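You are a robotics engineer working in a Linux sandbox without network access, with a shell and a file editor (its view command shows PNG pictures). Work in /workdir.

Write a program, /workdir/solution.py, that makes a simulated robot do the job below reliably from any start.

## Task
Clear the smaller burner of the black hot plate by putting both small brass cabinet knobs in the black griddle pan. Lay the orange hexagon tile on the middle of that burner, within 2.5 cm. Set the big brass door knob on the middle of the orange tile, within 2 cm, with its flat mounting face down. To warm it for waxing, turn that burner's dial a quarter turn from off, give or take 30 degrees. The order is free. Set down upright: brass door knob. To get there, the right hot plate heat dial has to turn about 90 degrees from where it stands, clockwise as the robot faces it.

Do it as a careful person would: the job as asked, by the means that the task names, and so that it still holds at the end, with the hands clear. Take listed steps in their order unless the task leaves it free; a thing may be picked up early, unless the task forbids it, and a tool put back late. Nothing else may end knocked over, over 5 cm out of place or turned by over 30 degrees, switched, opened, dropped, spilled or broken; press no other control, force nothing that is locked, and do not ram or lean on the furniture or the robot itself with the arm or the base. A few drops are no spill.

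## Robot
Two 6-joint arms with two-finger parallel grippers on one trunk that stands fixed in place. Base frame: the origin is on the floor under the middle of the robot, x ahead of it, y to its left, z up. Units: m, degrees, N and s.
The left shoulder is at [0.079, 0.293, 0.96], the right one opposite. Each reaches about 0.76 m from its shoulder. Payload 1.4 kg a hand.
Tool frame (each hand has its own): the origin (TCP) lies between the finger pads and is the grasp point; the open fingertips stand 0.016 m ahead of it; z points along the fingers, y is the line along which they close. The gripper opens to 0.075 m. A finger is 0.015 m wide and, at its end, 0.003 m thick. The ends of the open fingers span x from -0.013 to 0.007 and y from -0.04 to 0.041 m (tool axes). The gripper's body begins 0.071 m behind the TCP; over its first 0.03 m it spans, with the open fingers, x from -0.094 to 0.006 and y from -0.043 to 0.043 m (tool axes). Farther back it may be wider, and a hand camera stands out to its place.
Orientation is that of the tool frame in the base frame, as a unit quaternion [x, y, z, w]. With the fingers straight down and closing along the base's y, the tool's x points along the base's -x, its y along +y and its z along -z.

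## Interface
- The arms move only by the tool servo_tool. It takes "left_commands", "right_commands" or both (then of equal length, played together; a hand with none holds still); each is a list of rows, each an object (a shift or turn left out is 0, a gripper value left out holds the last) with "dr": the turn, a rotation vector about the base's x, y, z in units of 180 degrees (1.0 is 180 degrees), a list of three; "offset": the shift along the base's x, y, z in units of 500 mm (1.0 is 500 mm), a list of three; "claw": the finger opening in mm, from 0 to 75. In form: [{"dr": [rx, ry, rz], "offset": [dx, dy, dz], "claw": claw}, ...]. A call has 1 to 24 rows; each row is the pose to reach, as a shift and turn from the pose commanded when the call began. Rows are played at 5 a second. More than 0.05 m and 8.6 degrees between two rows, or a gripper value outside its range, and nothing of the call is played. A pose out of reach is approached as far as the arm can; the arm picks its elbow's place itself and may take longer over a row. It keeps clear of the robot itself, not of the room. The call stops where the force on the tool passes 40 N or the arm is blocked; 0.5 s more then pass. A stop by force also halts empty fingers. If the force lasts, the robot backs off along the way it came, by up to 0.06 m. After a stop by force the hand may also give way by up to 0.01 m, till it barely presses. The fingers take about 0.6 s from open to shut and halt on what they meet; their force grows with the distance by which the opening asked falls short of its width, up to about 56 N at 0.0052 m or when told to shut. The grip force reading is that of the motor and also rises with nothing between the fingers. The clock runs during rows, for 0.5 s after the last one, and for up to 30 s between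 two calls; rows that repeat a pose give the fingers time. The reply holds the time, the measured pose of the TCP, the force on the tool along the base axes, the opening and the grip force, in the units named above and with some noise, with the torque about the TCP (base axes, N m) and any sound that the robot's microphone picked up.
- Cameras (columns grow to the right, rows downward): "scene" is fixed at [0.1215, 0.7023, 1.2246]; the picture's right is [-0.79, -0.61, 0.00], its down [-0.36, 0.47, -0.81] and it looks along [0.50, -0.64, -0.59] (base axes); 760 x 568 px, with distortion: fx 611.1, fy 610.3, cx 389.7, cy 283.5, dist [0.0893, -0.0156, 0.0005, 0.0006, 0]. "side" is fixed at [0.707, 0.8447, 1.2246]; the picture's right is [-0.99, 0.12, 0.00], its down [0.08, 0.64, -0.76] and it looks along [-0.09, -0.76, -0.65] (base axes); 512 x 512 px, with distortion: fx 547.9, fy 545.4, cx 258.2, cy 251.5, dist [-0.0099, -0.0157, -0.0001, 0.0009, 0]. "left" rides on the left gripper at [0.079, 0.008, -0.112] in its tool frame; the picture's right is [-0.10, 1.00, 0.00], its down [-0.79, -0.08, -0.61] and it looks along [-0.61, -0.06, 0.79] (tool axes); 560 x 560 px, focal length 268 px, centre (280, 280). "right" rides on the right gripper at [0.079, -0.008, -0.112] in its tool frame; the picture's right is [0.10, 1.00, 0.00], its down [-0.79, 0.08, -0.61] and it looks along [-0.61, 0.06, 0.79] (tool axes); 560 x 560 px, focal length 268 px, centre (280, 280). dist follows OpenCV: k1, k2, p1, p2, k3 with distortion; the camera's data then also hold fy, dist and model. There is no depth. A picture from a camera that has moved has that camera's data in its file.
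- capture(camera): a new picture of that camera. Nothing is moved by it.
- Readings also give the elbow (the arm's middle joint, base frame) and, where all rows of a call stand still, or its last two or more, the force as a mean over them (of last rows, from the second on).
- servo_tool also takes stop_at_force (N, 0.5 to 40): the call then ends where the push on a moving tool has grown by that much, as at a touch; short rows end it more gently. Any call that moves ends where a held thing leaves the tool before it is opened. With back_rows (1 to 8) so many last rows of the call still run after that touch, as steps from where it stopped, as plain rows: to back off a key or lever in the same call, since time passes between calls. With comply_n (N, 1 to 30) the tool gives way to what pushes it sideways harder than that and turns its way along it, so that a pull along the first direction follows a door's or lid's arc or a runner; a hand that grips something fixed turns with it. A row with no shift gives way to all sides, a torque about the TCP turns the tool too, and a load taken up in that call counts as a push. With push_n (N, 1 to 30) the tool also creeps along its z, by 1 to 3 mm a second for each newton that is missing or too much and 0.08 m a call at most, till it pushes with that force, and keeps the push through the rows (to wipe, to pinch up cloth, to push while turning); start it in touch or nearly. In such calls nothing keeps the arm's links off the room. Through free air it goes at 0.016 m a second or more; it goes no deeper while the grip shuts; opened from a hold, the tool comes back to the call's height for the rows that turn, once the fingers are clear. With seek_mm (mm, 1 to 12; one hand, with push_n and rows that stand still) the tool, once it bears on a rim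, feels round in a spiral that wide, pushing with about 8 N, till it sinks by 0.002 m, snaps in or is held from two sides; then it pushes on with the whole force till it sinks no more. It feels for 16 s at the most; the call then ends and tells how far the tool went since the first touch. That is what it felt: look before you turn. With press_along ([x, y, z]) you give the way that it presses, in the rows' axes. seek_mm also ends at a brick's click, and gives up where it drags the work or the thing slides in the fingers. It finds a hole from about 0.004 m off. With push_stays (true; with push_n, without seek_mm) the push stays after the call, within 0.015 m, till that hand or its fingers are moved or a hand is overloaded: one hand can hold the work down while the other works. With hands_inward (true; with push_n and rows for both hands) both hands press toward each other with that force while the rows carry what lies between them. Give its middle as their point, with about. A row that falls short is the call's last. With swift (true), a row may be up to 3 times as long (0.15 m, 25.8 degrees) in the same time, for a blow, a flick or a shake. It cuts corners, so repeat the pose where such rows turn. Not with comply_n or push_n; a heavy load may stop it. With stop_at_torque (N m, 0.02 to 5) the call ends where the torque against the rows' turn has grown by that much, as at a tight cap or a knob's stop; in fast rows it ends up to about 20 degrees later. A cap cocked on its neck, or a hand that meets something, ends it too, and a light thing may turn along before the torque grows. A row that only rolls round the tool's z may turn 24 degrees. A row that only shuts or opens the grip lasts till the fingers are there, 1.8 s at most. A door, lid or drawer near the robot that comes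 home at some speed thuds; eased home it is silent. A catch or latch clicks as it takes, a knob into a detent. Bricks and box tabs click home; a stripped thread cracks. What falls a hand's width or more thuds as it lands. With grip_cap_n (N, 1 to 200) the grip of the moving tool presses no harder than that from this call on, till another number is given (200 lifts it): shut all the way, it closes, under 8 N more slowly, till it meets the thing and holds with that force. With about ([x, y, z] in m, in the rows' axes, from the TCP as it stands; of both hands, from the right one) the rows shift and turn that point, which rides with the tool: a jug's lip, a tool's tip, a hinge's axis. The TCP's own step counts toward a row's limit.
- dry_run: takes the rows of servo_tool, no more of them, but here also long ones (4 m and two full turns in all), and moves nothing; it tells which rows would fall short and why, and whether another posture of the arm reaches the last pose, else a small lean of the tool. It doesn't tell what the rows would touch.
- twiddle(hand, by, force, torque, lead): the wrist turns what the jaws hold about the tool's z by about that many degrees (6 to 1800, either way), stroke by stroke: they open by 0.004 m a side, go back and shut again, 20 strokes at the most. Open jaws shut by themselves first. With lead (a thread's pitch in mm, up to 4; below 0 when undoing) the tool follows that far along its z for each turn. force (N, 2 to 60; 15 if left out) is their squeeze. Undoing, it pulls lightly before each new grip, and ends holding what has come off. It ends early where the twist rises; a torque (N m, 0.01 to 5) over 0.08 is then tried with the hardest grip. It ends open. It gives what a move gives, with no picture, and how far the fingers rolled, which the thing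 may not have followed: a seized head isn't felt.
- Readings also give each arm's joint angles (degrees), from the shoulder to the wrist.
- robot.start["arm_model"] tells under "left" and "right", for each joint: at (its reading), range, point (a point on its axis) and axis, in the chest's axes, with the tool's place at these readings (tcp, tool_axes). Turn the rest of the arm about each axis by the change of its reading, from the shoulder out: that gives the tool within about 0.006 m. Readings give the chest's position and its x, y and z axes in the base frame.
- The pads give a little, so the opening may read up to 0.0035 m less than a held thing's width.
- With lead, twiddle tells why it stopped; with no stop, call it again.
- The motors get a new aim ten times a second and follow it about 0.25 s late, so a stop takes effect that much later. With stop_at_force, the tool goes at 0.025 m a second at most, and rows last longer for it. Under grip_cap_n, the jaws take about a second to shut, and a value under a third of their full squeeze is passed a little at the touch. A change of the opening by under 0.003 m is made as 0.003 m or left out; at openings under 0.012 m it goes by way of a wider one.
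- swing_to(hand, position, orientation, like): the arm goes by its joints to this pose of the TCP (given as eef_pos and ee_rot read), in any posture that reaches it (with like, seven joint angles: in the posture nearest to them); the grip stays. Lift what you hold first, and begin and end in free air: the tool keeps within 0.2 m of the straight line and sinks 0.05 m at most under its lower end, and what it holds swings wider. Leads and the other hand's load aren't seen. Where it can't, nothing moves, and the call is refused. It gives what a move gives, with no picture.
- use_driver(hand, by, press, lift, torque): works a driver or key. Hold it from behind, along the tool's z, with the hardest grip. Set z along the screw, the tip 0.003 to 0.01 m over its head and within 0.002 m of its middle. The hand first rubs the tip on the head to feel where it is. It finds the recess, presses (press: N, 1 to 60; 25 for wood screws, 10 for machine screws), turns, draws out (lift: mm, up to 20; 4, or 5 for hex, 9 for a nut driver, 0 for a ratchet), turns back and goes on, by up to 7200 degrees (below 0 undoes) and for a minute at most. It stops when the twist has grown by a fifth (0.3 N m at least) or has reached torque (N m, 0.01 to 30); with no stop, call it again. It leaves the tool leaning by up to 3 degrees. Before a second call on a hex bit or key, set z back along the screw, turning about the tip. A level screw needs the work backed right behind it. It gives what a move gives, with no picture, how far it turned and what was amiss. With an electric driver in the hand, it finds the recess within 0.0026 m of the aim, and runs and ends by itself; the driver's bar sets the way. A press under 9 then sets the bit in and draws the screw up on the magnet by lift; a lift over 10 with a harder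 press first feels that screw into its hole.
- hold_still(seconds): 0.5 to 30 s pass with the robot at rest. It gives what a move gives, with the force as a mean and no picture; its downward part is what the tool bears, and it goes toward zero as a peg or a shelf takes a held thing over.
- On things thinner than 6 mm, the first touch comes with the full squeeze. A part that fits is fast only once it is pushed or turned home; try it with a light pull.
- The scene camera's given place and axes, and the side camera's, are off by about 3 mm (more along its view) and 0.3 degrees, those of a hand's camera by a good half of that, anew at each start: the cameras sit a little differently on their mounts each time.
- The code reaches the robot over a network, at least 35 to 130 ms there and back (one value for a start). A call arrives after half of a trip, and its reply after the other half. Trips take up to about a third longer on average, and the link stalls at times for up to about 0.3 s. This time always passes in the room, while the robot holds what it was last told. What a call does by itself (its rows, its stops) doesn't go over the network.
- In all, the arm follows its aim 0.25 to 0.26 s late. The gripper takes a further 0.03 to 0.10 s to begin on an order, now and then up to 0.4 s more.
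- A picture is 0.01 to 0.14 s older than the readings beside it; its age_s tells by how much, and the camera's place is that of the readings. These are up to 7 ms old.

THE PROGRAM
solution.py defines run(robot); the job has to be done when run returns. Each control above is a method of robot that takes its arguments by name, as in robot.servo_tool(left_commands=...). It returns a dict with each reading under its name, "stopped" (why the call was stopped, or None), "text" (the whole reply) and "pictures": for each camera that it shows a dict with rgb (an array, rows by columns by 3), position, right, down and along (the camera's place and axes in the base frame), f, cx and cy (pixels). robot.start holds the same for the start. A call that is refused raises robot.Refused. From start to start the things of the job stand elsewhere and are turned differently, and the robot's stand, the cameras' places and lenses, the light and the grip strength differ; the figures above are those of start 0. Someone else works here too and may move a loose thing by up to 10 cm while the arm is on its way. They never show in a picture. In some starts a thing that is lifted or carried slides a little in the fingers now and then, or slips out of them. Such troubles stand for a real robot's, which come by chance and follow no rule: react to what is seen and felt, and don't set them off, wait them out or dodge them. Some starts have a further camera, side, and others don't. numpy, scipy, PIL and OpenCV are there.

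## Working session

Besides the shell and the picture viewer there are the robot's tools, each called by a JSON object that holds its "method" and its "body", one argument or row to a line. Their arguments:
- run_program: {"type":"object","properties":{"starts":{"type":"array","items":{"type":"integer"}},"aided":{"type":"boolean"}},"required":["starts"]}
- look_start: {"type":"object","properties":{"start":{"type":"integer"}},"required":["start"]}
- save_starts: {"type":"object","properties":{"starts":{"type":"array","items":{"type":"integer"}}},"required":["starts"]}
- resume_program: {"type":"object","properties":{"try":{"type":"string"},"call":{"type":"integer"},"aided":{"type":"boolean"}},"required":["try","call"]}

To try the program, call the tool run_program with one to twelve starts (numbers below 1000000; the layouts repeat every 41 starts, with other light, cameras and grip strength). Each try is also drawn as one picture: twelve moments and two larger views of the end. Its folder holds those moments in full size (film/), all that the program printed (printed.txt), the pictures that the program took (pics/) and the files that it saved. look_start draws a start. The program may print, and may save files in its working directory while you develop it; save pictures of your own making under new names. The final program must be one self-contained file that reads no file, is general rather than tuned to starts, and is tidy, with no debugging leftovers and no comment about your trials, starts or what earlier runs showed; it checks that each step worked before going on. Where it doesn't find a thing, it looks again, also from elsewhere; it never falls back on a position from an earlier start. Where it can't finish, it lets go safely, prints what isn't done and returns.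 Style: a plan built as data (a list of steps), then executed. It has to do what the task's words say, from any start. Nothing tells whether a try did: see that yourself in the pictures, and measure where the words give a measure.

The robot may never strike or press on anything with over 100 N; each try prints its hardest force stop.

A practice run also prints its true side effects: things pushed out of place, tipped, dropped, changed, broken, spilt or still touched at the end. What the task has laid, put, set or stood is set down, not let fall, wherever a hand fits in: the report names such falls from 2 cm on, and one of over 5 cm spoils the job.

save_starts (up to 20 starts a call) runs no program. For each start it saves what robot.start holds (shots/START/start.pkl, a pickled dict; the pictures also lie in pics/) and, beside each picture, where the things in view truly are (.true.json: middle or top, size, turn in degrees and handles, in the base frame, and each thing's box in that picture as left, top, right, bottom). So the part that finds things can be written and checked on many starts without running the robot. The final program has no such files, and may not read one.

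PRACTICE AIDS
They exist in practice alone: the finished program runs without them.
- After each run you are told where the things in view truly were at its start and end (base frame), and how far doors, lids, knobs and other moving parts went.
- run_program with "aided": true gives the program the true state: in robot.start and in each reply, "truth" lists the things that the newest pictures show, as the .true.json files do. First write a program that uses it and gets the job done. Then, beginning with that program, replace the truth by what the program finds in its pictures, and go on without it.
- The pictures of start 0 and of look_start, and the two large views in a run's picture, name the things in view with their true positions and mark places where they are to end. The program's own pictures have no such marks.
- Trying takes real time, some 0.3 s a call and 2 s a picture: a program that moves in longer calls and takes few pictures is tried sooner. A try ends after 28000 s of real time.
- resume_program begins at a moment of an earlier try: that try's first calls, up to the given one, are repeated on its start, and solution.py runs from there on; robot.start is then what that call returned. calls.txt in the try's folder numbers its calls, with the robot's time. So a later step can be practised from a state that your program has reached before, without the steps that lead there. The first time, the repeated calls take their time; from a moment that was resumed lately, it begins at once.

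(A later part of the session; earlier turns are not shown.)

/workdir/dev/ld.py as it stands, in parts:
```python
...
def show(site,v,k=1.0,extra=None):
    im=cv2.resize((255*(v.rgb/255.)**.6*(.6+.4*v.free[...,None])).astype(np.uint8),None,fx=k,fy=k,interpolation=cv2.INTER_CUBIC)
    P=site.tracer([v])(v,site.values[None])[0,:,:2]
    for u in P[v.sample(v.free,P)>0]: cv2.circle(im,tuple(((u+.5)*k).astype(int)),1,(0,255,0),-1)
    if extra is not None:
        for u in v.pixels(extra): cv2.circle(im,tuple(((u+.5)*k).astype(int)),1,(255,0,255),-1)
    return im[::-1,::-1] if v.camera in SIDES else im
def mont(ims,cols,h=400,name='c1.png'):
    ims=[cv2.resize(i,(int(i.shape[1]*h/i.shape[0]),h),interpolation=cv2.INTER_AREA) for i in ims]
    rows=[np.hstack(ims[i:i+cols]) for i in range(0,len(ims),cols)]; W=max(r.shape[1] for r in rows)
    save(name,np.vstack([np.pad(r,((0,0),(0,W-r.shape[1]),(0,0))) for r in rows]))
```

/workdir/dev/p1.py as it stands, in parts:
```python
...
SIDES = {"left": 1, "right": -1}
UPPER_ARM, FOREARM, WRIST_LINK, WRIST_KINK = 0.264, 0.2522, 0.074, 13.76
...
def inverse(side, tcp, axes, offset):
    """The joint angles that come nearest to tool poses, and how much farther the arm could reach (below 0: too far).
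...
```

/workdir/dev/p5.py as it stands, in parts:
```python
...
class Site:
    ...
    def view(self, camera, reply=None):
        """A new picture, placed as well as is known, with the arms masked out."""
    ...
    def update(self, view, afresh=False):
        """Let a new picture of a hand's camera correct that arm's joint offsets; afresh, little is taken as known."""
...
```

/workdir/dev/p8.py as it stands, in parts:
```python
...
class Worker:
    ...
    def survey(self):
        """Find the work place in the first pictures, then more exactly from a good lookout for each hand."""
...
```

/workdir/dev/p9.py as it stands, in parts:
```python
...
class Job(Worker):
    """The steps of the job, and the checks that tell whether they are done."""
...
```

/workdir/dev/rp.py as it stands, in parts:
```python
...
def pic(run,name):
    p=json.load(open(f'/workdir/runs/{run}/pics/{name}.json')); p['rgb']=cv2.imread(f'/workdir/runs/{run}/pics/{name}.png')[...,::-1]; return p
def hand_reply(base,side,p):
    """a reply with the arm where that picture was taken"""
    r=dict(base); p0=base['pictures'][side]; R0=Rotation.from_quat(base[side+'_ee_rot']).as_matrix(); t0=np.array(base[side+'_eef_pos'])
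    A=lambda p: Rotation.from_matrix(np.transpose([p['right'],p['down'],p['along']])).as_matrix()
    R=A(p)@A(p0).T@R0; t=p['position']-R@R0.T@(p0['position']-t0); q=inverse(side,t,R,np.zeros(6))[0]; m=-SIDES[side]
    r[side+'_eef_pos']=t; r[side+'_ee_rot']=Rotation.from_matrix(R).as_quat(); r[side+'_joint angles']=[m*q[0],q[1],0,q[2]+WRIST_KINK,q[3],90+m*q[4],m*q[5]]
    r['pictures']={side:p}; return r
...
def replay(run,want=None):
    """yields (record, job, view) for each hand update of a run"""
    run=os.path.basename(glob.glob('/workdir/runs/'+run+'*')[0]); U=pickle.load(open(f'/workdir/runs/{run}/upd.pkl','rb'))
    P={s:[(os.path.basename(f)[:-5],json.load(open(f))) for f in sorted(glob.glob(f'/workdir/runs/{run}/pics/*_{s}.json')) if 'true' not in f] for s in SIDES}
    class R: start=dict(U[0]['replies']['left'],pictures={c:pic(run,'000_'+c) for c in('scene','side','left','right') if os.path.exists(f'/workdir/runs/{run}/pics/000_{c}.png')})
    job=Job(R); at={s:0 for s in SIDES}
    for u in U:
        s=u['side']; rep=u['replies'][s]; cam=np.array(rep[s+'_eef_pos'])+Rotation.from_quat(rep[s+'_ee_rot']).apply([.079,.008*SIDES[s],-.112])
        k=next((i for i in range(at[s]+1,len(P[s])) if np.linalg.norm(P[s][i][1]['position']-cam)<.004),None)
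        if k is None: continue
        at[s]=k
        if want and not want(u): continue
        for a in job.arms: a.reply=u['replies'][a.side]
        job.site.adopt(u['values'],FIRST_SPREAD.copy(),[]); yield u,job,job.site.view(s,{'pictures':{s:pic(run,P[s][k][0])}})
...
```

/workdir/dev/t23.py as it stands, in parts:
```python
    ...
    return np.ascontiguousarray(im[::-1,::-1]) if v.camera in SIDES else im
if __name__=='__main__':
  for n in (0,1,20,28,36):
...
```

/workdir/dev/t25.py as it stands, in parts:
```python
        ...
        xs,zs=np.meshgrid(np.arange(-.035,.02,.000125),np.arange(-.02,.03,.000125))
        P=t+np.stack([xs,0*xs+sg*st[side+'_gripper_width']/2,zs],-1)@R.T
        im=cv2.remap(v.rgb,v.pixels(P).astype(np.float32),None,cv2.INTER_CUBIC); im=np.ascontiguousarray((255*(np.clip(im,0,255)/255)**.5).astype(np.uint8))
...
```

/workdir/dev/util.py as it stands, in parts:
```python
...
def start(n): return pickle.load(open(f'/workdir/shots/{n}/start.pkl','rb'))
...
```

```bash
cd /workdir/dev; cat > sv.py <<'E'
from rp import *
def survey_views(run):
    run=os.path.basename(glob.glob('/workdir/runs/'+run+'*')[0]); U=pickle.load(open(f'/workdir/runs/{run}/upd.pkl','rb'))
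    names=[os.path.basename(f)[:-5] for f in sorted(glob.glob(f'/workdir/runs/{run}/pics/*.json')) if 'true' not in f]
    base=dict(U[0]['replies']['left'],pictures={c:pic(run,'000_'+c) for c in('scene','side','left','right') if '000_'+c in names})
    def reply(side,p):
        A=Rotation.from_matrix(np.transpose([p['right'],p['down'],p['along']])).as_matrix(); s=SIDES[side]
        M=MOUNT[side]; R=A@M[1].T; t=p['position']-R@M[0]; q=inverse(side,t,R,np.zeros(6))[0]; m=-s
        return {side+'_eef_pos':t,side+'_ee_rot':Rotation.from_matrix(R).as_quat(),side+'_joint angles':[m*q[0],q[1],0,q[2]+WRIST_KINK,q[3],90+m*q[4],m*q[5]],side+'_gripper_width':.075}
    for s in SIDES: base.update(reply(s,base['pictures'][s]))
    class R: start=base
    job=Job(R); site=job.site
    fixed,hands=[site.view(c,base) for c in site.fixed],[site.view(s,base) for s in SIDES]
    for s in ('right','left'):
        p=pic(run,[n for n in names if n.endswith(s)][1]); site.arms[s].reply=dict(base,**reply(s,p)); hands.insert(0,site.view(s,{'pictures':{s:p}}))
        site.arms[s].reply=dict(U[0]['replies'][s])
    return job,fixed,hands
MOUNT={}
for s in SIDES:
    b=start(0); p=b['pictures'][s]; R0=Rotation.from_quat(b[s+'_ee_rot']).as_matrix()
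    MOUNT[s]=((np.array(p['position'])-b[s+'_eef_pos'])@R0, R0.T@Rotation.from_matrix(np.transpose([p['right'],p['down'],p['along']])).as_matrix())
if __name__=='__main__':
    ims=[]
    for run in sys.argv[1:]:
        job,fixed,hands=survey_views(run); S=job.site
        al=S.align
        def align(v,l,*a):
            r=al(v,l,*a); print('  ',[x.camera for x in v],'%.2f'%r,S.values[:3]*1e3,S.values[21:33]); return r
        S.align=align
        print(run,S.survey(fixed,hands),S.values[:3]*1e3,S.values[21:33])
        ims+=[show(S,v) for v in hands]
    mont(ims,4,480)
E
OMP_NUM_THREADS=1 python sv.py 035_start97 035_start83
```

```text
   ['scene'] 0.67 [593.6  14.9 439.6] [0. 0. 0. 0. 0. 0. 0. 0. 0. 0. 0. 0.]
   ['side'] 0.59 [591.9  12.8 439.6] [0. 0. 0. 0. 0. 0. 0. 0. 0. 0. 0. 0.]
   ['left', 'left'] 0.72 [591.7  12.6 441.1] [ 0.3  0.8 -1.4  1.1 -0.2  3.1  0.   0.   0.   0.   0.   0. ]
   ['right', 'right'] 0.58 [589.8  12.6 441.4] [ 0.2  0.6 -1.1  1.  -0.2  3.1 -1.2  2.1 -2.   2.7 -0.  -5.2]
035_start97 True [588.2  12.7 441.8] [ 0.1  0.5 -0.8  1.  -0.2  3.1 -1.1  1.9 -1.7  2.7 -0.  -5. ]
   ['scene'] 0.69 [508.3 249.5 439.6] [0. 0. 0. 0. 0. 0. 0. 0. 0. 0. 0. 0.]
   ['side'] 0.76 [511.2 249.2 440.8] [0. 0. 0. 0. 0. 0. 0. 0. 0. 0. 0. 0.]
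   ['left', 'left'] 0.54 [510.2 249.6 443.5] [ 0.3  0.6 -1.6  1.2  0.4  0.5  0.   0.   0.   0.   0.   0. ]
   ['right', 'right'] 0.52 [509.  249.1 443.6] [ 0.2  0.4 -1.3  1.1  0.4  0.5 -0.3 -2.2  0.5  0.5 -0.8  1.3]
035_start83 True [510.  250.3 445.6] [ 0.2  0.2 -1.5  1.4  0.3  0.5  1.  -2.2  0.4  0.5  0.   2.8]
```

View /workdir/dev/c1.png

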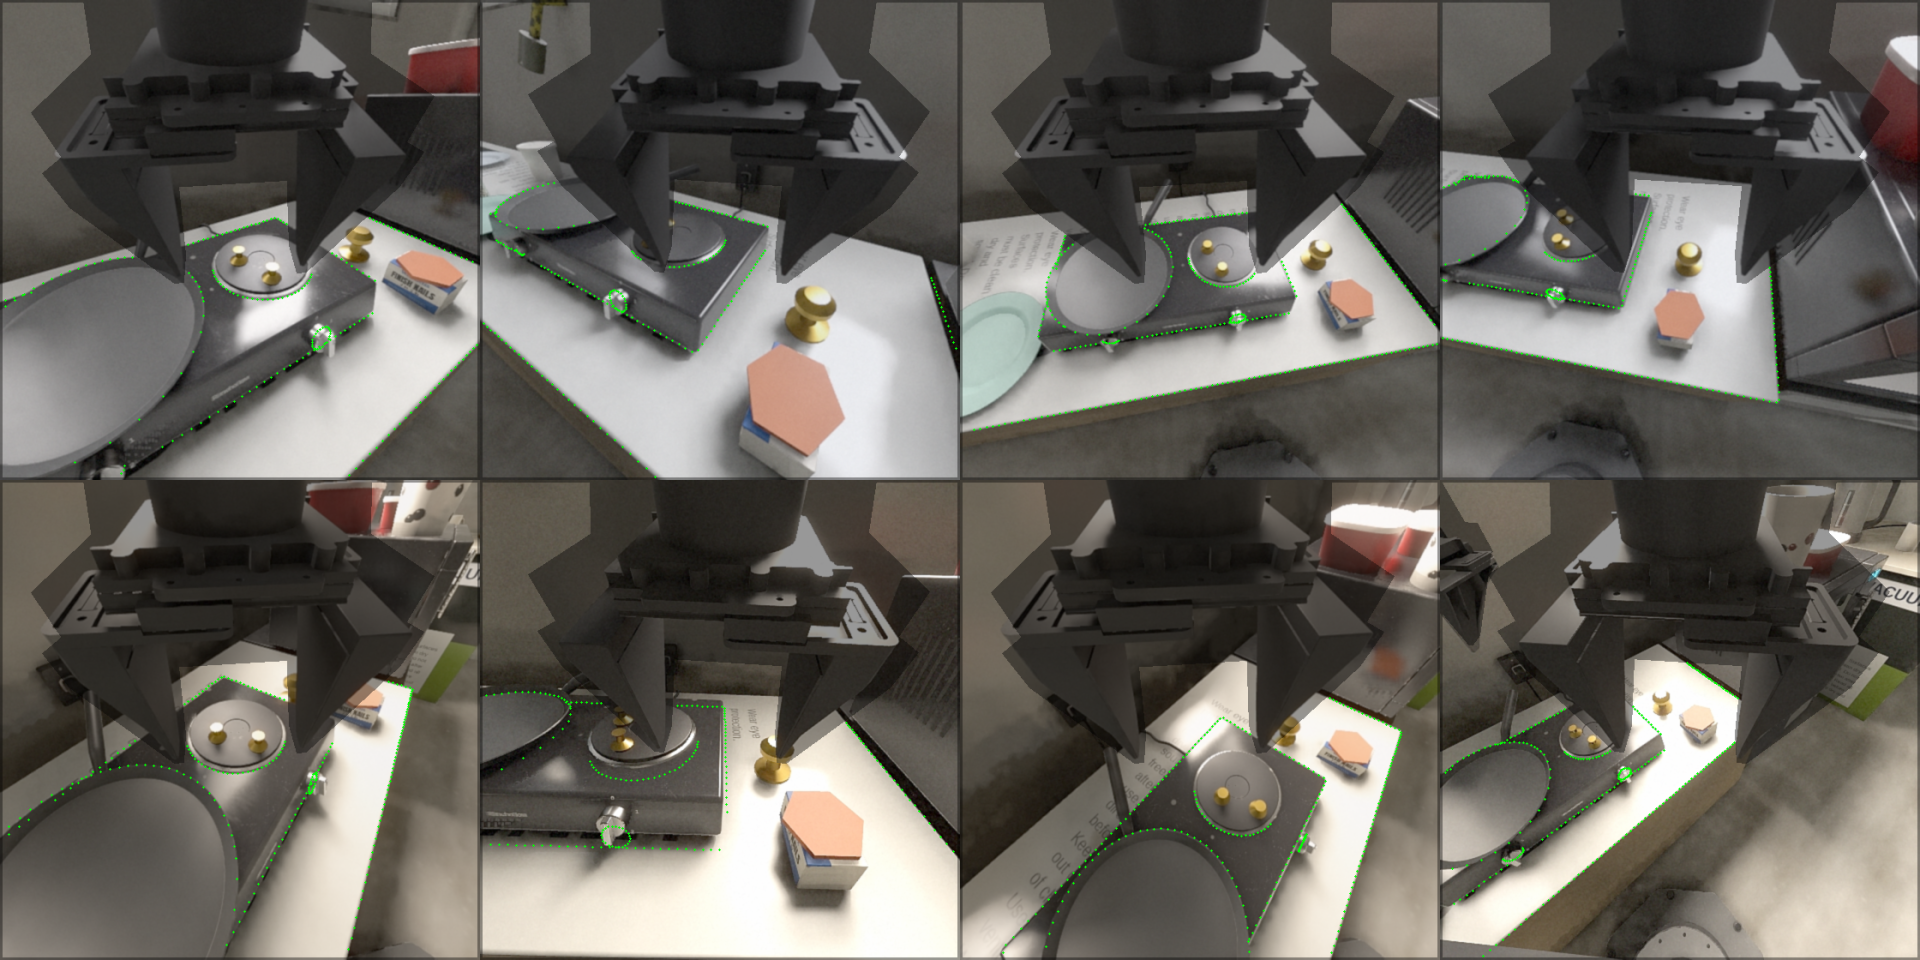

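```bash
cd /workdir/dev; wc -l p?.py wrap.py; cat p1.py p2.py p3.py p4.py
```

```text
  115 p1.py
  180 p2.py
   79 p3.py
  160 p4.py
  193 p5.py
  167 p6.py
  332 p7.py
  218 p8.py
  260 p9.py
   78 wrap.py
 1782 total
"""Clear the small burner, lay the tile on it, stand the door knob on the tile and turn the burner's dial.

Lengths are in metres and angles in degrees. Positions are in the robot's base frame unless said otherwise.
"""
from contextlib import suppress
from dataclasses import dataclass, replace

import cv2
import numpy as np
from scipy.spatial.transform import Rotation

X, Y, Z = np.eye(3)


class Trouble(Exception):
    """A step did not go as planned."""


# ---------------------------------------------------------------- geometry and arm kinematics

SIDES = {"left": 1, "right": -1}
UPPER_ARM, FOREARM, WRIST_LINK, WRIST_KINK = 0.264, 0.2522, 0.074, 13.76
WRIST_TO_TCP = np.array([0.044, 0.0, 0.1663])
JOINT_LOW = np.array([-100.0, -85.0, 7.0, -86.0, -86.0, -116.0])
JOINT_HIGH = np.array([100.0, 116.5, 135.0, 86.0, 86.0, 116.0])


def turn(axis, degrees):
    """Rotation matrices about axis 0, 1 or 2, one for each angle."""
    angle = np.radians(degrees)
    matrix = np.zeros(np.shape(angle) + (3, 3))
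    i, j = (axis + 1) % 3, (axis + 2) % 3
    matrix[..., axis, axis] = 1
    matrix[..., i, i] = matrix[..., j, j] = np.cos(angle)
    matrix[..., j, i] = np.sin(angle)
    matrix[..., i, j] = -np.sin(angle)
    return matrix


def spin(vector):
    """The rotation matrix of a rotation vector in degrees."""
    return Rotation.from_rotvec(vector, degrees=True).as_matrix()


def spin_between(start, end):
    """The rotation vector in degrees that turns the axes start into the axes end."""
    return Rotation.from_matrix(end @ np.swapaxes(start, -1, -2)).as_rotvec(degrees=True)


def attitude(heading, pitch, roll=0.0):
    """Tool axes for fingers that point along heading, pitch below level; at roll 0 they close level."""
    return turn(2, heading) @ turn(1, 90 + np.asarray(pitch)) @ turn(2, roll)


def level(heading):
    return turn(2, heading)[..., 0]


def heading_of(vector):
    return np.degrees(np.arctan2(vector[..., 1], vector[..., 0]))


def square_to(vector):
    """Two unit vectors at right angles to a vector and to each other."""
    return np.linalg.svd([vector])[2][1:]


def flat_distance(a, b):
    return np.linalg.norm((np.asarray(a) - b)[..., :2], axis=-1)


def arm_base(side):
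    return np.array([0.06, 0.3 * SIDES[side], 0.96])


def skeleton(side, joints):
    """Shoulder, elbow, first wrist joint, second wrist joint and the tool's axes."""
    swivel, lift, bend, nod, wag, roll = np.moveaxis(np.asarray(joints, float), -1, 0)
    plane = turn(2, swivel)
    hand = plane @ turn(1, lift + bend + WRIST_KINK + nod)
    shoulder = arm_base(side) + 0.02 * plane[..., 0]
    elbow = shoulder + UPPER_ARM * (plane @ turn(1, lift))[..., 2]
    wrist = elbow + FOREARM * (plane @ turn(1, lift + bend))[..., 2]
    return shoulder, elbow, wrist, wrist + WRIST_LINK * hand[..., 2], hand @ turn(0, wag) @ turn(2, roll)


def forward(side, joints):
    """The TCP and the tool's axes at these joint angles."""
    *_, wrist, axes = skeleton(side, joints)
    return wrist + axes @ WRIST_TO_TCP, axes


def inverse(side, tcp, axes, offset):
    """The joint angles that come nearest to tool poses, and how much farther the arm could reach (below 0: too far).

    The joints' ranges are shifted by the offset.
    """
    wrist = tcp - axes @ WRIST_TO_TCP - arm_base(side)
    swivel = heading_of(wrist)
    rest = turn(2, -swivel) @ axes
    slope = np.arctan2(rest[..., 0, 2], rest[..., 2, 2]) % (2 * np.pi)
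    wag = -np.arcsin(np.clip(rest[..., 1, 2], -1, 1))
    roll = np.arctan2(rest[..., 1, 0], rest[..., 1, 1])
    out = np.hypot(wrist[..., 0], wrist[..., 1]) - 0.02 - WRIST_LINK * np.sin(slope)
    up = wrist[..., 2] - WRIST_LINK * np.cos(slope)
    span, aim = np.hypot(out, up), np.arctan2(out, up) % (2 * np.pi)
    lowest, straightest = np.radians([JOINT_HIGH[1] + offset[1], JOINT_LOW[2] + offset[2]])
    bend = np.arccos(np.clip((span ** 2 - UPPER_ARM ** 2 - FOREARM ** 2) / (2 * UPPER_ARM * FOREARM), -1, np.cos(straightest)))
    lift = aim - np.arctan2(FOREARM * np.sin(bend), UPPER_ARM + FOREARM * np.cos(bend))
    beyond_elbow = out - UPPER_ARM * np.sin(lowest), up - UPPER_ARM * np.cos(lowest)
    bend = np.where(lift > lowest, np.arctan2(*beyond_elbow) % (2 * np.pi) - lowest, bend)
    lift = np.minimum(lift, lowest)
    nod = slope - lift - bend - np.radians(WRIST_KINK)
    spare = np.where(aim > lowest, FOREARM - np.hypot(*beyond_elbow), UPPER_ARM + FOREARM - span)
    return np.stack([swivel, *np.degrees([lift, bend, nod, wag, roll])], -1), spare


# ---------------------------------------------------------------- pictures

NEAR, FAR, ALL_ROUND = 1, -1, 0
DARK, BRIGHT, EITHER = 1, -1, 0
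SHAPE_DOUBT, MARK_DOUBT = 0.0012, 0.003


class View:
    """A picture without lens distortion, its camera's place (eye) and axes (right, down, along as columns)."""

    def __init__(self, picture):
        self.focal = np.array([picture["f"], picture.get("fy", picture["f"])])
        self.middle = np.array([picture["cx"], picture["cy"]]) - 0.5
        lens = np.array([[self.focal[0], 0, self.middle[0]], [0, self.focal[1], self.middle[1]], [0, 0, 1]])
        dist = np.array(picture.get("dist", np.zeros(5)), float)
        rgb = np.ascontiguousarray(picture["rgb"][..., :3], np.uint8)
        self.size = np.array(rgb.shape[1::-1])
        inside = cv2.undistort(np.full(rgb.shape[:2], 255, np.uint8), lens, dist) // 250
        self.free = cv2.erode(inside, np.ones((7, 7), np.uint8), borderValue=0)
        self.eye = np.array(picture["position"], float)
        self.axes = Rotation.from_matrix(np.transpose([picture["right"], picture["down"], picture["along"]])).as_matrix()
        rgb = cv2.GaussianBlur(cv2.undistort(rgb, lens, dist).astype(np.float32), (0, 0), 0.6)
        self.tone = np.sqrt(rgb.mean(-1) + 4)
        self.colours, self.blue = self.colour_maps(rgb); self.rgb = rgb
        self.plain = (1 - sum(self.colours.values())) * (rgb.max(-1) < 240)

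    @staticmethod
    def colour_maps(rgb):
        """How surely each pixel is brass or orange, and how surely blue, once the light's colour cast is taken out."""
        high = rgb.max(-1)
        grey = (high < 245) & (high - rgb.min(-1) < 0.33 * high)
        white = rgb[grey & (high >= np.percentile(high[grey], 75))].mean(0)
        red, green, blue = np.moveaxis(rgb / white, -1, 0)
        warm = np.clip(((red - blue) / (red + 0.08) - 0.16) / 0.24, 0, 1)
        yellow = np.clip(((green - blue) / np.maximum(red - blue, 0.01) - 0.42) / 0.14, 0, 1)
        colours = {"brass": warm * yellow * (green < 1.05 * red), "orange": warm * (1 - yellow) * (green > 0.3 * red)}
        return colours, np.clip(((blue - red) / (blue + 0.08) - 0.08) / 0.3, 0, 1)

    def pixels(self, points, eye=None, axes=None):
        """Where points show; those behind the camera land far outside the picture."""
        local = (points - (self.eye if eye is None else eye)) @ (self.axes if axes is None else axes)
        depth = local[..., 2:]
        return np.where(depth > 0.01, local[..., :2] / np.maximum(depth, 0.01) * self.focal + self.middle, -1e4)

    def rays(self, pixels):
        flat = (pixels - self.middle) / self.focal
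        return np.concatenate([flat, np.ones_like(flat[..., :1])], -1) @ self.axes.T

    def at_height(self, pixel, height):
        ray = self.rays(pixel)
        return self.eye + ray * (height - self.eye[2]) / min(ray[2], -1e-3)

    def sample(self, image, pixels):
        """The image at these pixels; beyond the picture its border, which is never free."""
        column, row = np.moveaxis(np.clip(np.rint(pixels), 0, self.size - 1).astype(int), -1, 0)
        return image[row, column]

    def cover(self, points):
        """Leave out what the convex hull of these points hides."""
        pixels = self.pixels(points)
        pixels = pixels[np.abs(pixels).max(-1) < 9e3]
        if len(pixels) > 2:
            cv2.fillConvexPoly(self.free, cv2.convexHull(pixels.astype(np.int32)), 0)

    def edge_field(self, blur):
        """For each pixel the way toward the brighter side, and the edge's way without that sign (angle doubled)."""
        grey = cv2.GaussianBlur(self.tone, (0, 0), 1.0)
        slope = (cv2.Sobel(grey, -1, 1, 0) + 1j * cv2.Sobel(grey, -1, 0, 1)) / 8
        way = slope / (np.abs(slope) + 1e-6)
        crest = cv2.Canny(np.int16(slope.real * 1000), np.int16(slope.imag * 1000), 60, 120, L2gradient=True) > 0
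        strength = np.minimum(np.abs(slope), 0.5) * crest * self.free
        parts = np.stack([way * strength, way ** 2 * strength], -1).astype(np.complex64)
        return cv2.GaussianBlur(parts.view(np.float32), (0, 0), blur).view(np.complex64)

    def nearest_edges(self, marks, reach):
        """How far the best edge lies outside each traced mark, in pixels, and how much it counts."""
        steps = np.arange(-reach - 1, reach + 1.01, 0.5)
        pixels, outward, contrast = marks[:, None, :2], marks[:, None, 2:4], marks[:, 4:5]
        profile = 0
        for shift in (-2, 0, 2):
            places = (pixels + steps[:, None] * outward + shift * outward[..., ::-1] * [-1, 1]).astype(np.float32)
            profile = profile + cv2.remap(self.tone, places, None, cv2.INTER_LINEAR, borderMode=cv2.BORDER_REPLICATE) / 3
        rise = profile[:, 2:] - profile[:, :-2]
        rise = np.where(contrast == EITHER, np.abs(rise), rise * contrast)
        before, here, after = rise[:, :-2], rise[:, 1:-1], rise[:, 2:]
        merit = here * (here >= before) * (here >= after) * np.exp(-0.5 * (steps[2:-2] / reach) ** 2)
        best = np.arange(len(marks)), merit.argmax(1)
        fine = 0.25 * (before[best] - after[best]) / np.minimum(before[best] - 2 * here[best] + after[best], -1e-6)
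        found = merit[best] > 0
        return steps[2:-2][best[1]] + fine * found, np.clip((here[best] - 0.12) / 0.4, 0, 1) * found


def grid(*axes):
    return np.stack(np.meshgrid(*axes, indexing="ij"), -1).reshape(-1, len(axes))


def circle(radius, height=0.0, count=16):
    return radius * level(np.arange(count) * 360 / count) + height * Z


def rectangle(front, back, right, left, height=0.0):
    return np.array([(front, right, height), (back, right, height), (back, left, height), (front, left, height)])


def placed(points, poses):
    """Points of a thing's own frame, for poses given as x, y, z and heading."""
    poses = np.asarray(poses, float)
    return points @ np.swapaxes(turn(2, poses[..., 3]), -1, -2) + poses[..., None, :3]


def outline(corners, shows=ALL_ROUND, inside=EITHER, spacing=0.01, closed=True):
    """Marks along a level polygon that runs anticlockwise.

    Each holds a point, one just ahead of it, on which side of the thing it shows and how the inside looks.
    """
    corners = np.asarray(corners, float)
    marks = []
    for start, end in list(zip(corners, np.roll(corners, -1, 0)))[:None if closed else -1]:
        length = np.linalg.norm(end - start)
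        count = max(int(length / spacing), 1)
        for part in (np.arange(count) + 0.5) / count:
            point = start + part * (end - start)
            marks.append([*point, *(point + 0.0005 * (end - start) / length), shows, inside])
    return np.array(marks)


def trace(marks, poses, view, eye=None, axes=None):
    """For each pose and mark: its pixel (far outside if hidden), the way outward, the inside's look, pixels a metre."""
    points, ahead = placed(marks[:, :3], poses), placed(marks[:, 3:6], poses)
    way, sight = ahead - points, (view.eye if eye is None else eye) - points
    shown = (way[..., 1] * sight[..., 0] - way[..., 0] * sight[..., 1]) * marks[:, 6] >= 0
    pixels = view.pixels(points, eye, axes)
    outward = (view.pixels(ahead, eye, axes) - pixels)[..., ::-1] * [-1, 1]
    outward /= np.linalg.norm(outward, axis=-1, keepdims=True) + 1e-9
    return np.dstack([np.where(shown[..., None], pixels, -1e4), outward, np.broadcast_to(marks[:, 7], shown.shape),
                      view.focal[0] / np.linalg.norm(sight, axis=-1)])


def edge_scores(views, draw, trials, blur):
    """For each trial, how well the marks that draw(view, trials) traces lie on edges."""
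    scores = np.zeros(len(trials))
    for view in views:
        ways = view.edge_field(blur)
        for batch in np.array_split(np.arange(len(trials)), len(trials) // 1000 + 1):
            marks = draw(view, trials[batch])
            back = marks[..., 2] - 1j * marks[..., 3]
            seen = view.sample(ways, marks[..., :2])
            match = np.where(marks[..., 4] == EITHER, seen[..., 1] * back ** 2, seen[..., 0] * back * marks[..., 4])
            scores[batch] += match.real.sum(-1)
    return scores


def fit_edges(views, draw, prior, spread, guess, reaches=(6, 4, 2.5, 2)):
    """Fit values, with a prior and its covariance, so that the traced marks lie on edges.

    Returns the values, their covariance, how many marks found an edge and how many were in sight.
    """
    values = np.array(guess, float)
    firmness = np.linalg.inv(spread)
    nudges = np.sqrt(np.diag(spread)) / 100
    for reach in reaches:
        found = [np.zeros((0, len(values) + 3))]
        for view in views:
            marks = draw(view, values + np.r_[[0 * nudges], np.diag(nudges)])
            marks = marks[:, view.sample(view.free, marks[..., :2]).all(0)]
            if marks.size:
                slopes = ((marks[1:, :, :2] - marks[0, :, :2]) * marks[0, :, 2:4]).sum(-1).T / nudges
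                found.append(np.column_stack([*view.nearest_edges(marks[0], reach + 1), marks[0, :, 5], slopes]))
        found = np.concatenate(found)
        misses, weights, scales, slopes = *found[:, :3].T, found[:, 3:]
        change = np.zeros(len(values))
        for width in np.maximum(reach / np.array([1, 2, 3, 3]), 1):
            trust = weights / (1 + ((misses - slopes @ change) / np.maximum(width, SHAPE_DOUBT * scales)) ** 2) ** 2
            pull = slopes.T * trust / (1 + (MARK_DOUBT * scales) ** 2)
            covariance = np.linalg.inv(pull @ slopes + firmness)
            change = covariance @ (pull @ misses + firmness @ (prior - values))
        values = values + change
    return values, covariance, trust.sum(), len(trust)


# ---------------------------------------------------------------- clearance

BEAM_MIDDLE, BEAM_HALF = np.array([0.0, 0.0, 0.824]), np.array([0.15, 0.42, 0.028])


def hand_balls(opening):
    """Balls (x, y, z, radius; tool axes) that cover the hand, its camera first, with the room they should keep."""
    body = [(0.086, 0.0, -0.122, 0.021), (0.02, 0.0, -0.12, 0.01), (0.05, 0.0, -0.12, 0.01)]
    body += [(-0.044, 0.0, z, 0.036) for z in (-0.11, -0.15, -0.185)]
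    body += [(x, y, z, 0.005) for x in (0.006, -0.044, -0.094) for y in (-0.043, 0, 0.043) for z in (-0.071, -0.09)]
    finger = np.array([(x, y, 0.016 - back, 0.04 * back) for back in (0.0, 0.012, 0.025, 0.04, 0.058, 0.076)
                       for x in (0.006, -0.008 - back / 2, -0.008 - back) for y in (0, 0.003 + 0.28 * back)])
    finger[:, 1] += opening / 2
    return np.r_[body, finger, finger * [1, -1, 1, 1]]


@dataclass
class Solid:
    """An upright box (two half sizes), cylinder (one) or tube (with a hollow) that the arms keep clear of."""
    centre: np.ndarray
    half: tuple
    top: float
    heading: float = 0.0
    hollow: float = 0.0

    def rim_distance(self, points):
        """The level distance of points from the outline, below 0 inside."""
        local = (points - self.centre) @ turn(2, self.heading)[:, :2]
        if len(self.half) == 2:
            over = np.abs(local) - self.half
            return np.linalg.norm(np.maximum(over, 0), axis=-1) + np.minimum(over.max(-1), 0)
        radius = np.linalg.norm(local, axis=-1)
        return np.maximum(radius - self.half[0], self.hollow - radius) if self.hollow else radius - self.half[0]

    def distance(self, points):
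        aside, above = self.rim_distance(points), points[..., 2] - self.top
        return np.hypot(np.maximum(aside, 0), np.maximum(above, 0)) + np.minimum(np.maximum(aside, above), 0)


def arm_balls(side, joints, balls):
    """The middles and radii of the balls on the tool, then of those that cover the arm up to the elbow."""
    _, elbow, wrist, knuckle, axes = skeleton(side, joints)
    tool = (knuckle + axes @ WRIST_TO_TCP)[..., None, :] + balls[:, :3] @ np.swapaxes(axes, -1, -2)
    links = [(wrist + knuckle) / 2] + [wrist + (elbow - wrist) * part for part in np.linspace(0, 1, 5)]
    return np.concatenate([tool, np.stack(links, -2)], -2), np.r_[balls[:, 3], 0.045, 0.052, 0.04, 0.044, 0.052, 0.065]


def clearance(side, joints, balls, solids):
    """The least room between the arm, with these balls on its tool, and the solids."""
    points, radii = arm_balls(side, joints, balls)
    return np.min([(solid.distance(points) - radii).min(-1) for solid in solids], axis=0)


def body_clearance(side, joints, balls):
    """The least room to the beam that bears the arms, and between the hand's camera and the upper arm."""
    points, radii = arm_balls(side, joints, balls)
    beam = np.linalg.norm(np.maximum(np.abs(points - BEAM_MIDDLE) - BEAM_HALF, 0), axis=-1) - radii
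    shoulder, elbow = skeleton(side, joints)[:2]
    upper_arm = np.linalg.norm(np.linspace(shoulder, elbow, 9) - points[..., 0, :], axis=-1).min(0) - 0.058
    return np.minimum(beam.min(-1), upper_arm)


def support(solids, points):
    """The height of the highest solid under points."""
    return np.max([np.where(solid.rim_distance(points) < 0, solid.top, -1) for solid in solids], axis=0)


def even(solids, spots, radius):
    """Whether the support is at one height for that far round each spot."""
    return (support(solids, spots[:, None] + circle(radius)) == support(solids, spots)[:, None]).all(1)


def in_sight(points, eye, solids):
    """Which points none of the solids hides from an eye."""
    way = eye - points
    rays = points + np.arange(0.01, 0.3, 0.01)[:, None, None] / np.maximum(np.linalg.norm(way, axis=-1, keepdims=True), 0.3) * way
    return np.min([solid.distance(rays).min(0) for solid in solids], axis=0) > -0.002


# ---------------------------------------------------------------- driving an arm

FRICTION_LAG = np.array([0.2, 0.8, 0.35, 0.3, 0.22, 0.22])
STILL = np.array([0.3, 0.3, 0.3, 0.4, 0.4, 0.5])
SOFTNESS = np.array([0.8, 0.8, 0.6, 4.0, 4.0, 4.0])


class Arm:
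    """One arm, driven by its true joint angles: the read ones plus the offsets that the pictures reveal."""

    def __init__(self, robot, side):
        self.robot, self.side = robot, side
        self.reply = robot.start
        self.offset = np.zeros(6)
        self.sag = np.zeros(6)
        self.sense = np.zeros(6)
        self.load = 0.0
        self.body_gap = 0.014
        self.aim = self.read_pose()
        self.target = self.read_joints()

    def reading(self, name):
        return self.reply[f"{self.side}_{name}"]

    def read_pose(self):
        return np.array(self.reading("eef_pos")), Rotation.from_quat(self.reading("ee_rot")).as_matrix()

    def read_joints(self):
        angles, mirror = self.reading("joint angles"), -SIDES[self.side]
        return np.array([mirror * angles[0], angles[1], angles[3] - WRIST_KINK, angles[4],
                         mirror * (angles[5] - 90), mirror * angles[6]])

    def opening(self):
        return self.reading("gripper_width")

    def joints(self):
        return self.read_joints() + self.offset

    def pose(self):
        """Where the TCP and the tool's axes truly are."""
        tcp, axes = self.read_pose()
        read_tcp, read_axes = forward(self.side, self.read_joints())
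        true_tcp, true_axes = forward(self.side, self.joints())
        return tcp + true_tcp - read_tcp, true_axes @ read_axes.T @ axes

    def goal(self):
        """The pose that the arm was last sent to."""
        return forward(self.side, self.target + self.offset)

    def solve(self, tcp, axes):
        return inverse(self.side, tcp, axes, self.offset)[0]

    def room(self, joints, balls, solids):
        """The room that is left at these true joint angles. The robot guards its own body by the read ones."""
        return np.minimum(clearance(self.side, joints, balls, solids),
                          body_clearance(self.side, joints - self.offset, balls) - self.body_gap)

    def halted(self, why):
        """Take up the thread where the arm has got to, and give up the move."""
        self.target, self.sense = self.read_joints(), np.zeros(6)
        self.aim = forward(self.side, self.target + self.sag)
        raise Trouble(f"the {self.side} arm {why}")

    def short_rows(self, path):
        """The same path, with further rows where a step would be too long."""
        path = np.r_[[self.target], path]
        tcp, axes = forward(self.side, path)
        lengths = np.maximum(np.linalg.norm(np.diff(tcp, axis=0), axis=1) / 0.036,
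                             np.linalg.norm(spin_between(axes[:-1], axes[1:]), axis=1) / 7)
        return np.concatenate([np.linspace(start, end, int(length) + 2)[1:] for start, end, length in zip(path, path[1:], lengths)])

    def follow(self, path, claw=None, load=None, learn=True, **options):
        """Play true joint angles as rows, leading each joint by its friction, its sag and the load (N) taken on."""
        path, poses = self.short_rows(np.asarray(path) - self.offset), []
        loads = np.linspace(self.load, self.load if load is None else load, len(path) + 1)[1:]
        for target, self.load in zip(path, loads):
            self.sense = np.clip(self.sense + (target - self.target) / STILL, -1, 1)
            self.target = target
            levers = (forward(self.side, target + np.degrees(0.001) * np.eye(6))[0] - forward(self.side, target)[0])[:, 2] / 0.001
            droop = self.sag + self.load * levers * SOFTNESS
            command = target + droop + FRICTION_LAG * self.sense
            command[2] = max(command[2], JOINT_LOW[2] - 1)
            command = np.clip(command, JOINT_LOW - 1.4, JOINT_HIGH + 1.4)
            poses.append(forward(self.side, command))
        for first in range(0, len(poses), 24):
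            rows = [{"offset": ((tcp - self.aim[0]) / 0.5).tolist(), "dr": (spin_between(self.aim[1], axes) / 180).tolist()}
                    for tcp, axes in poses[first:first + 24]]
            if claw is not None:
                rows[0]["claw"] = float(claw) * 1000
            try:
                self.reply = self.robot.servo_tool(**{f"{self.side}_commands": rows}, **options)
            except self.robot.Refused as refusal:
                self.halted(f"may not move so: {refusal}")
            self.aim = poses[first + len(rows) - 1]
            if self.reply["stopped"]:
                self.halted(f"was stopped: {self.reply['stopped']}")
            if "would meet" in self.reply["text"]:
                self.body_gap += 0.008
                self.halted("came too near the robot itself")
            if np.linalg.norm(self.read_pose()[0] - self.aim[0]) > 0.05:
                self.halted("fell short")
        if learn:
            lag = command - self.read_joints() - droop
            slack = FRICTION_LAG * (1 - np.abs(self.sense))
            surplus = lag - FRICTION_LAG * self.sense
            self.sag = self.sag + 0.5 * (surplus - np.clip(surplus, -slack, slack))

    def swing(self, *route, **options):
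        """Go through these true joint angles, all joints in step."""
        path = []
        for start, end in zip([self.target + self.offset, *route], route):
            tcp, axes = forward(self.side, np.linspace(start, end, 21))
            rows = 20 * max(np.linalg.norm(np.diff(tcp, axis=0), axis=1).max() / 0.03,
                            np.linalg.norm(spin_between(axes[:-1], axes[1:]), axis=1).max() / 6.5)
            path.extend(start + eased(rows)[:, None] * (end - start))
        self.follow(path, **options)

    def straight(self, tcp, axes=None, step=0.008):
        """True joint angles along a straight line to a pose."""
        start, start_axes = self.goal()
        twist = np.zeros(3) if axes is None else spin_between(start_axes, axes)
        parts = eased(max(np.linalg.norm(tcp - start) / step, np.linalg.norm(twist) / 4))[:, None]
        return self.solve(start + parts * (tcp - start), spin(parts * twist) @ start_axes)

    def glide(self, tcp, axes=None, step=0.008, **options):
        self.follow(self.straight(tcp, axes, step), **options)

    def settle(self, tcp, axes, tolerance=0.0015, limit=0.03, tries=4):
        """Take out what is left of the error, mostly with the light joints. Returns the last error."""
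        for _ in range(tries):
            now, now_axes = self.pose()
            if np.linalg.norm(tcp - now) < tolerance:
                break
            if np.linalg.norm(tcp - now) > limit:
                raise Trouble(f"the {self.side} hand did not get to its place")
            joints = self.joints()
            base, base_axes = forward(self.side, joints)
            moved, moved_axes = forward(self.side, joints + 0.1 * np.eye(6))
            effect = np.c_[(moved - base) * 1000, spin_between(base_axes, moved_axes) * 0.6].T * 10
            error = np.r_[(tcp - now) * 1000, spin_between(now_axes, axes) * 0.6]
            effort = np.diag([0.6, 2.0, 0.6, 0.3, 0.3, 0.2])
            change = np.linalg.lstsq(np.r_[effect, effort], np.r_[error, np.zeros(6)], rcond=None)[0]
            change = np.clip(change, -2.5, 2.5)
            self.target = self.read_joints()
            self.follow(joints + [[0.5], [1.0]] * change)
        return tcp - self.pose()[0]

    def grip(self, opening, force=200):
        """Move the fingers alone. The joints lose their lead, as they would creep on after it."""
        self.sense = np.zeros(6)
        self.follow([self.target + self.offset] * 4, claw=opening, learn=False, grip_cap_n=force)


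def eased(rows):
    """Parts of a move, from just above 0 to 1, that slow down toward the end; none is longer than 1 / rows."""
    count = int(rows * 1.2) + 2
    speed = np.minimum(np.arange(count, 0, -1) / 3, 1) * np.minimum(np.arange(1, count + 1) / 2, 1)
    return np.cumsum(speed) / speed.sum()
```

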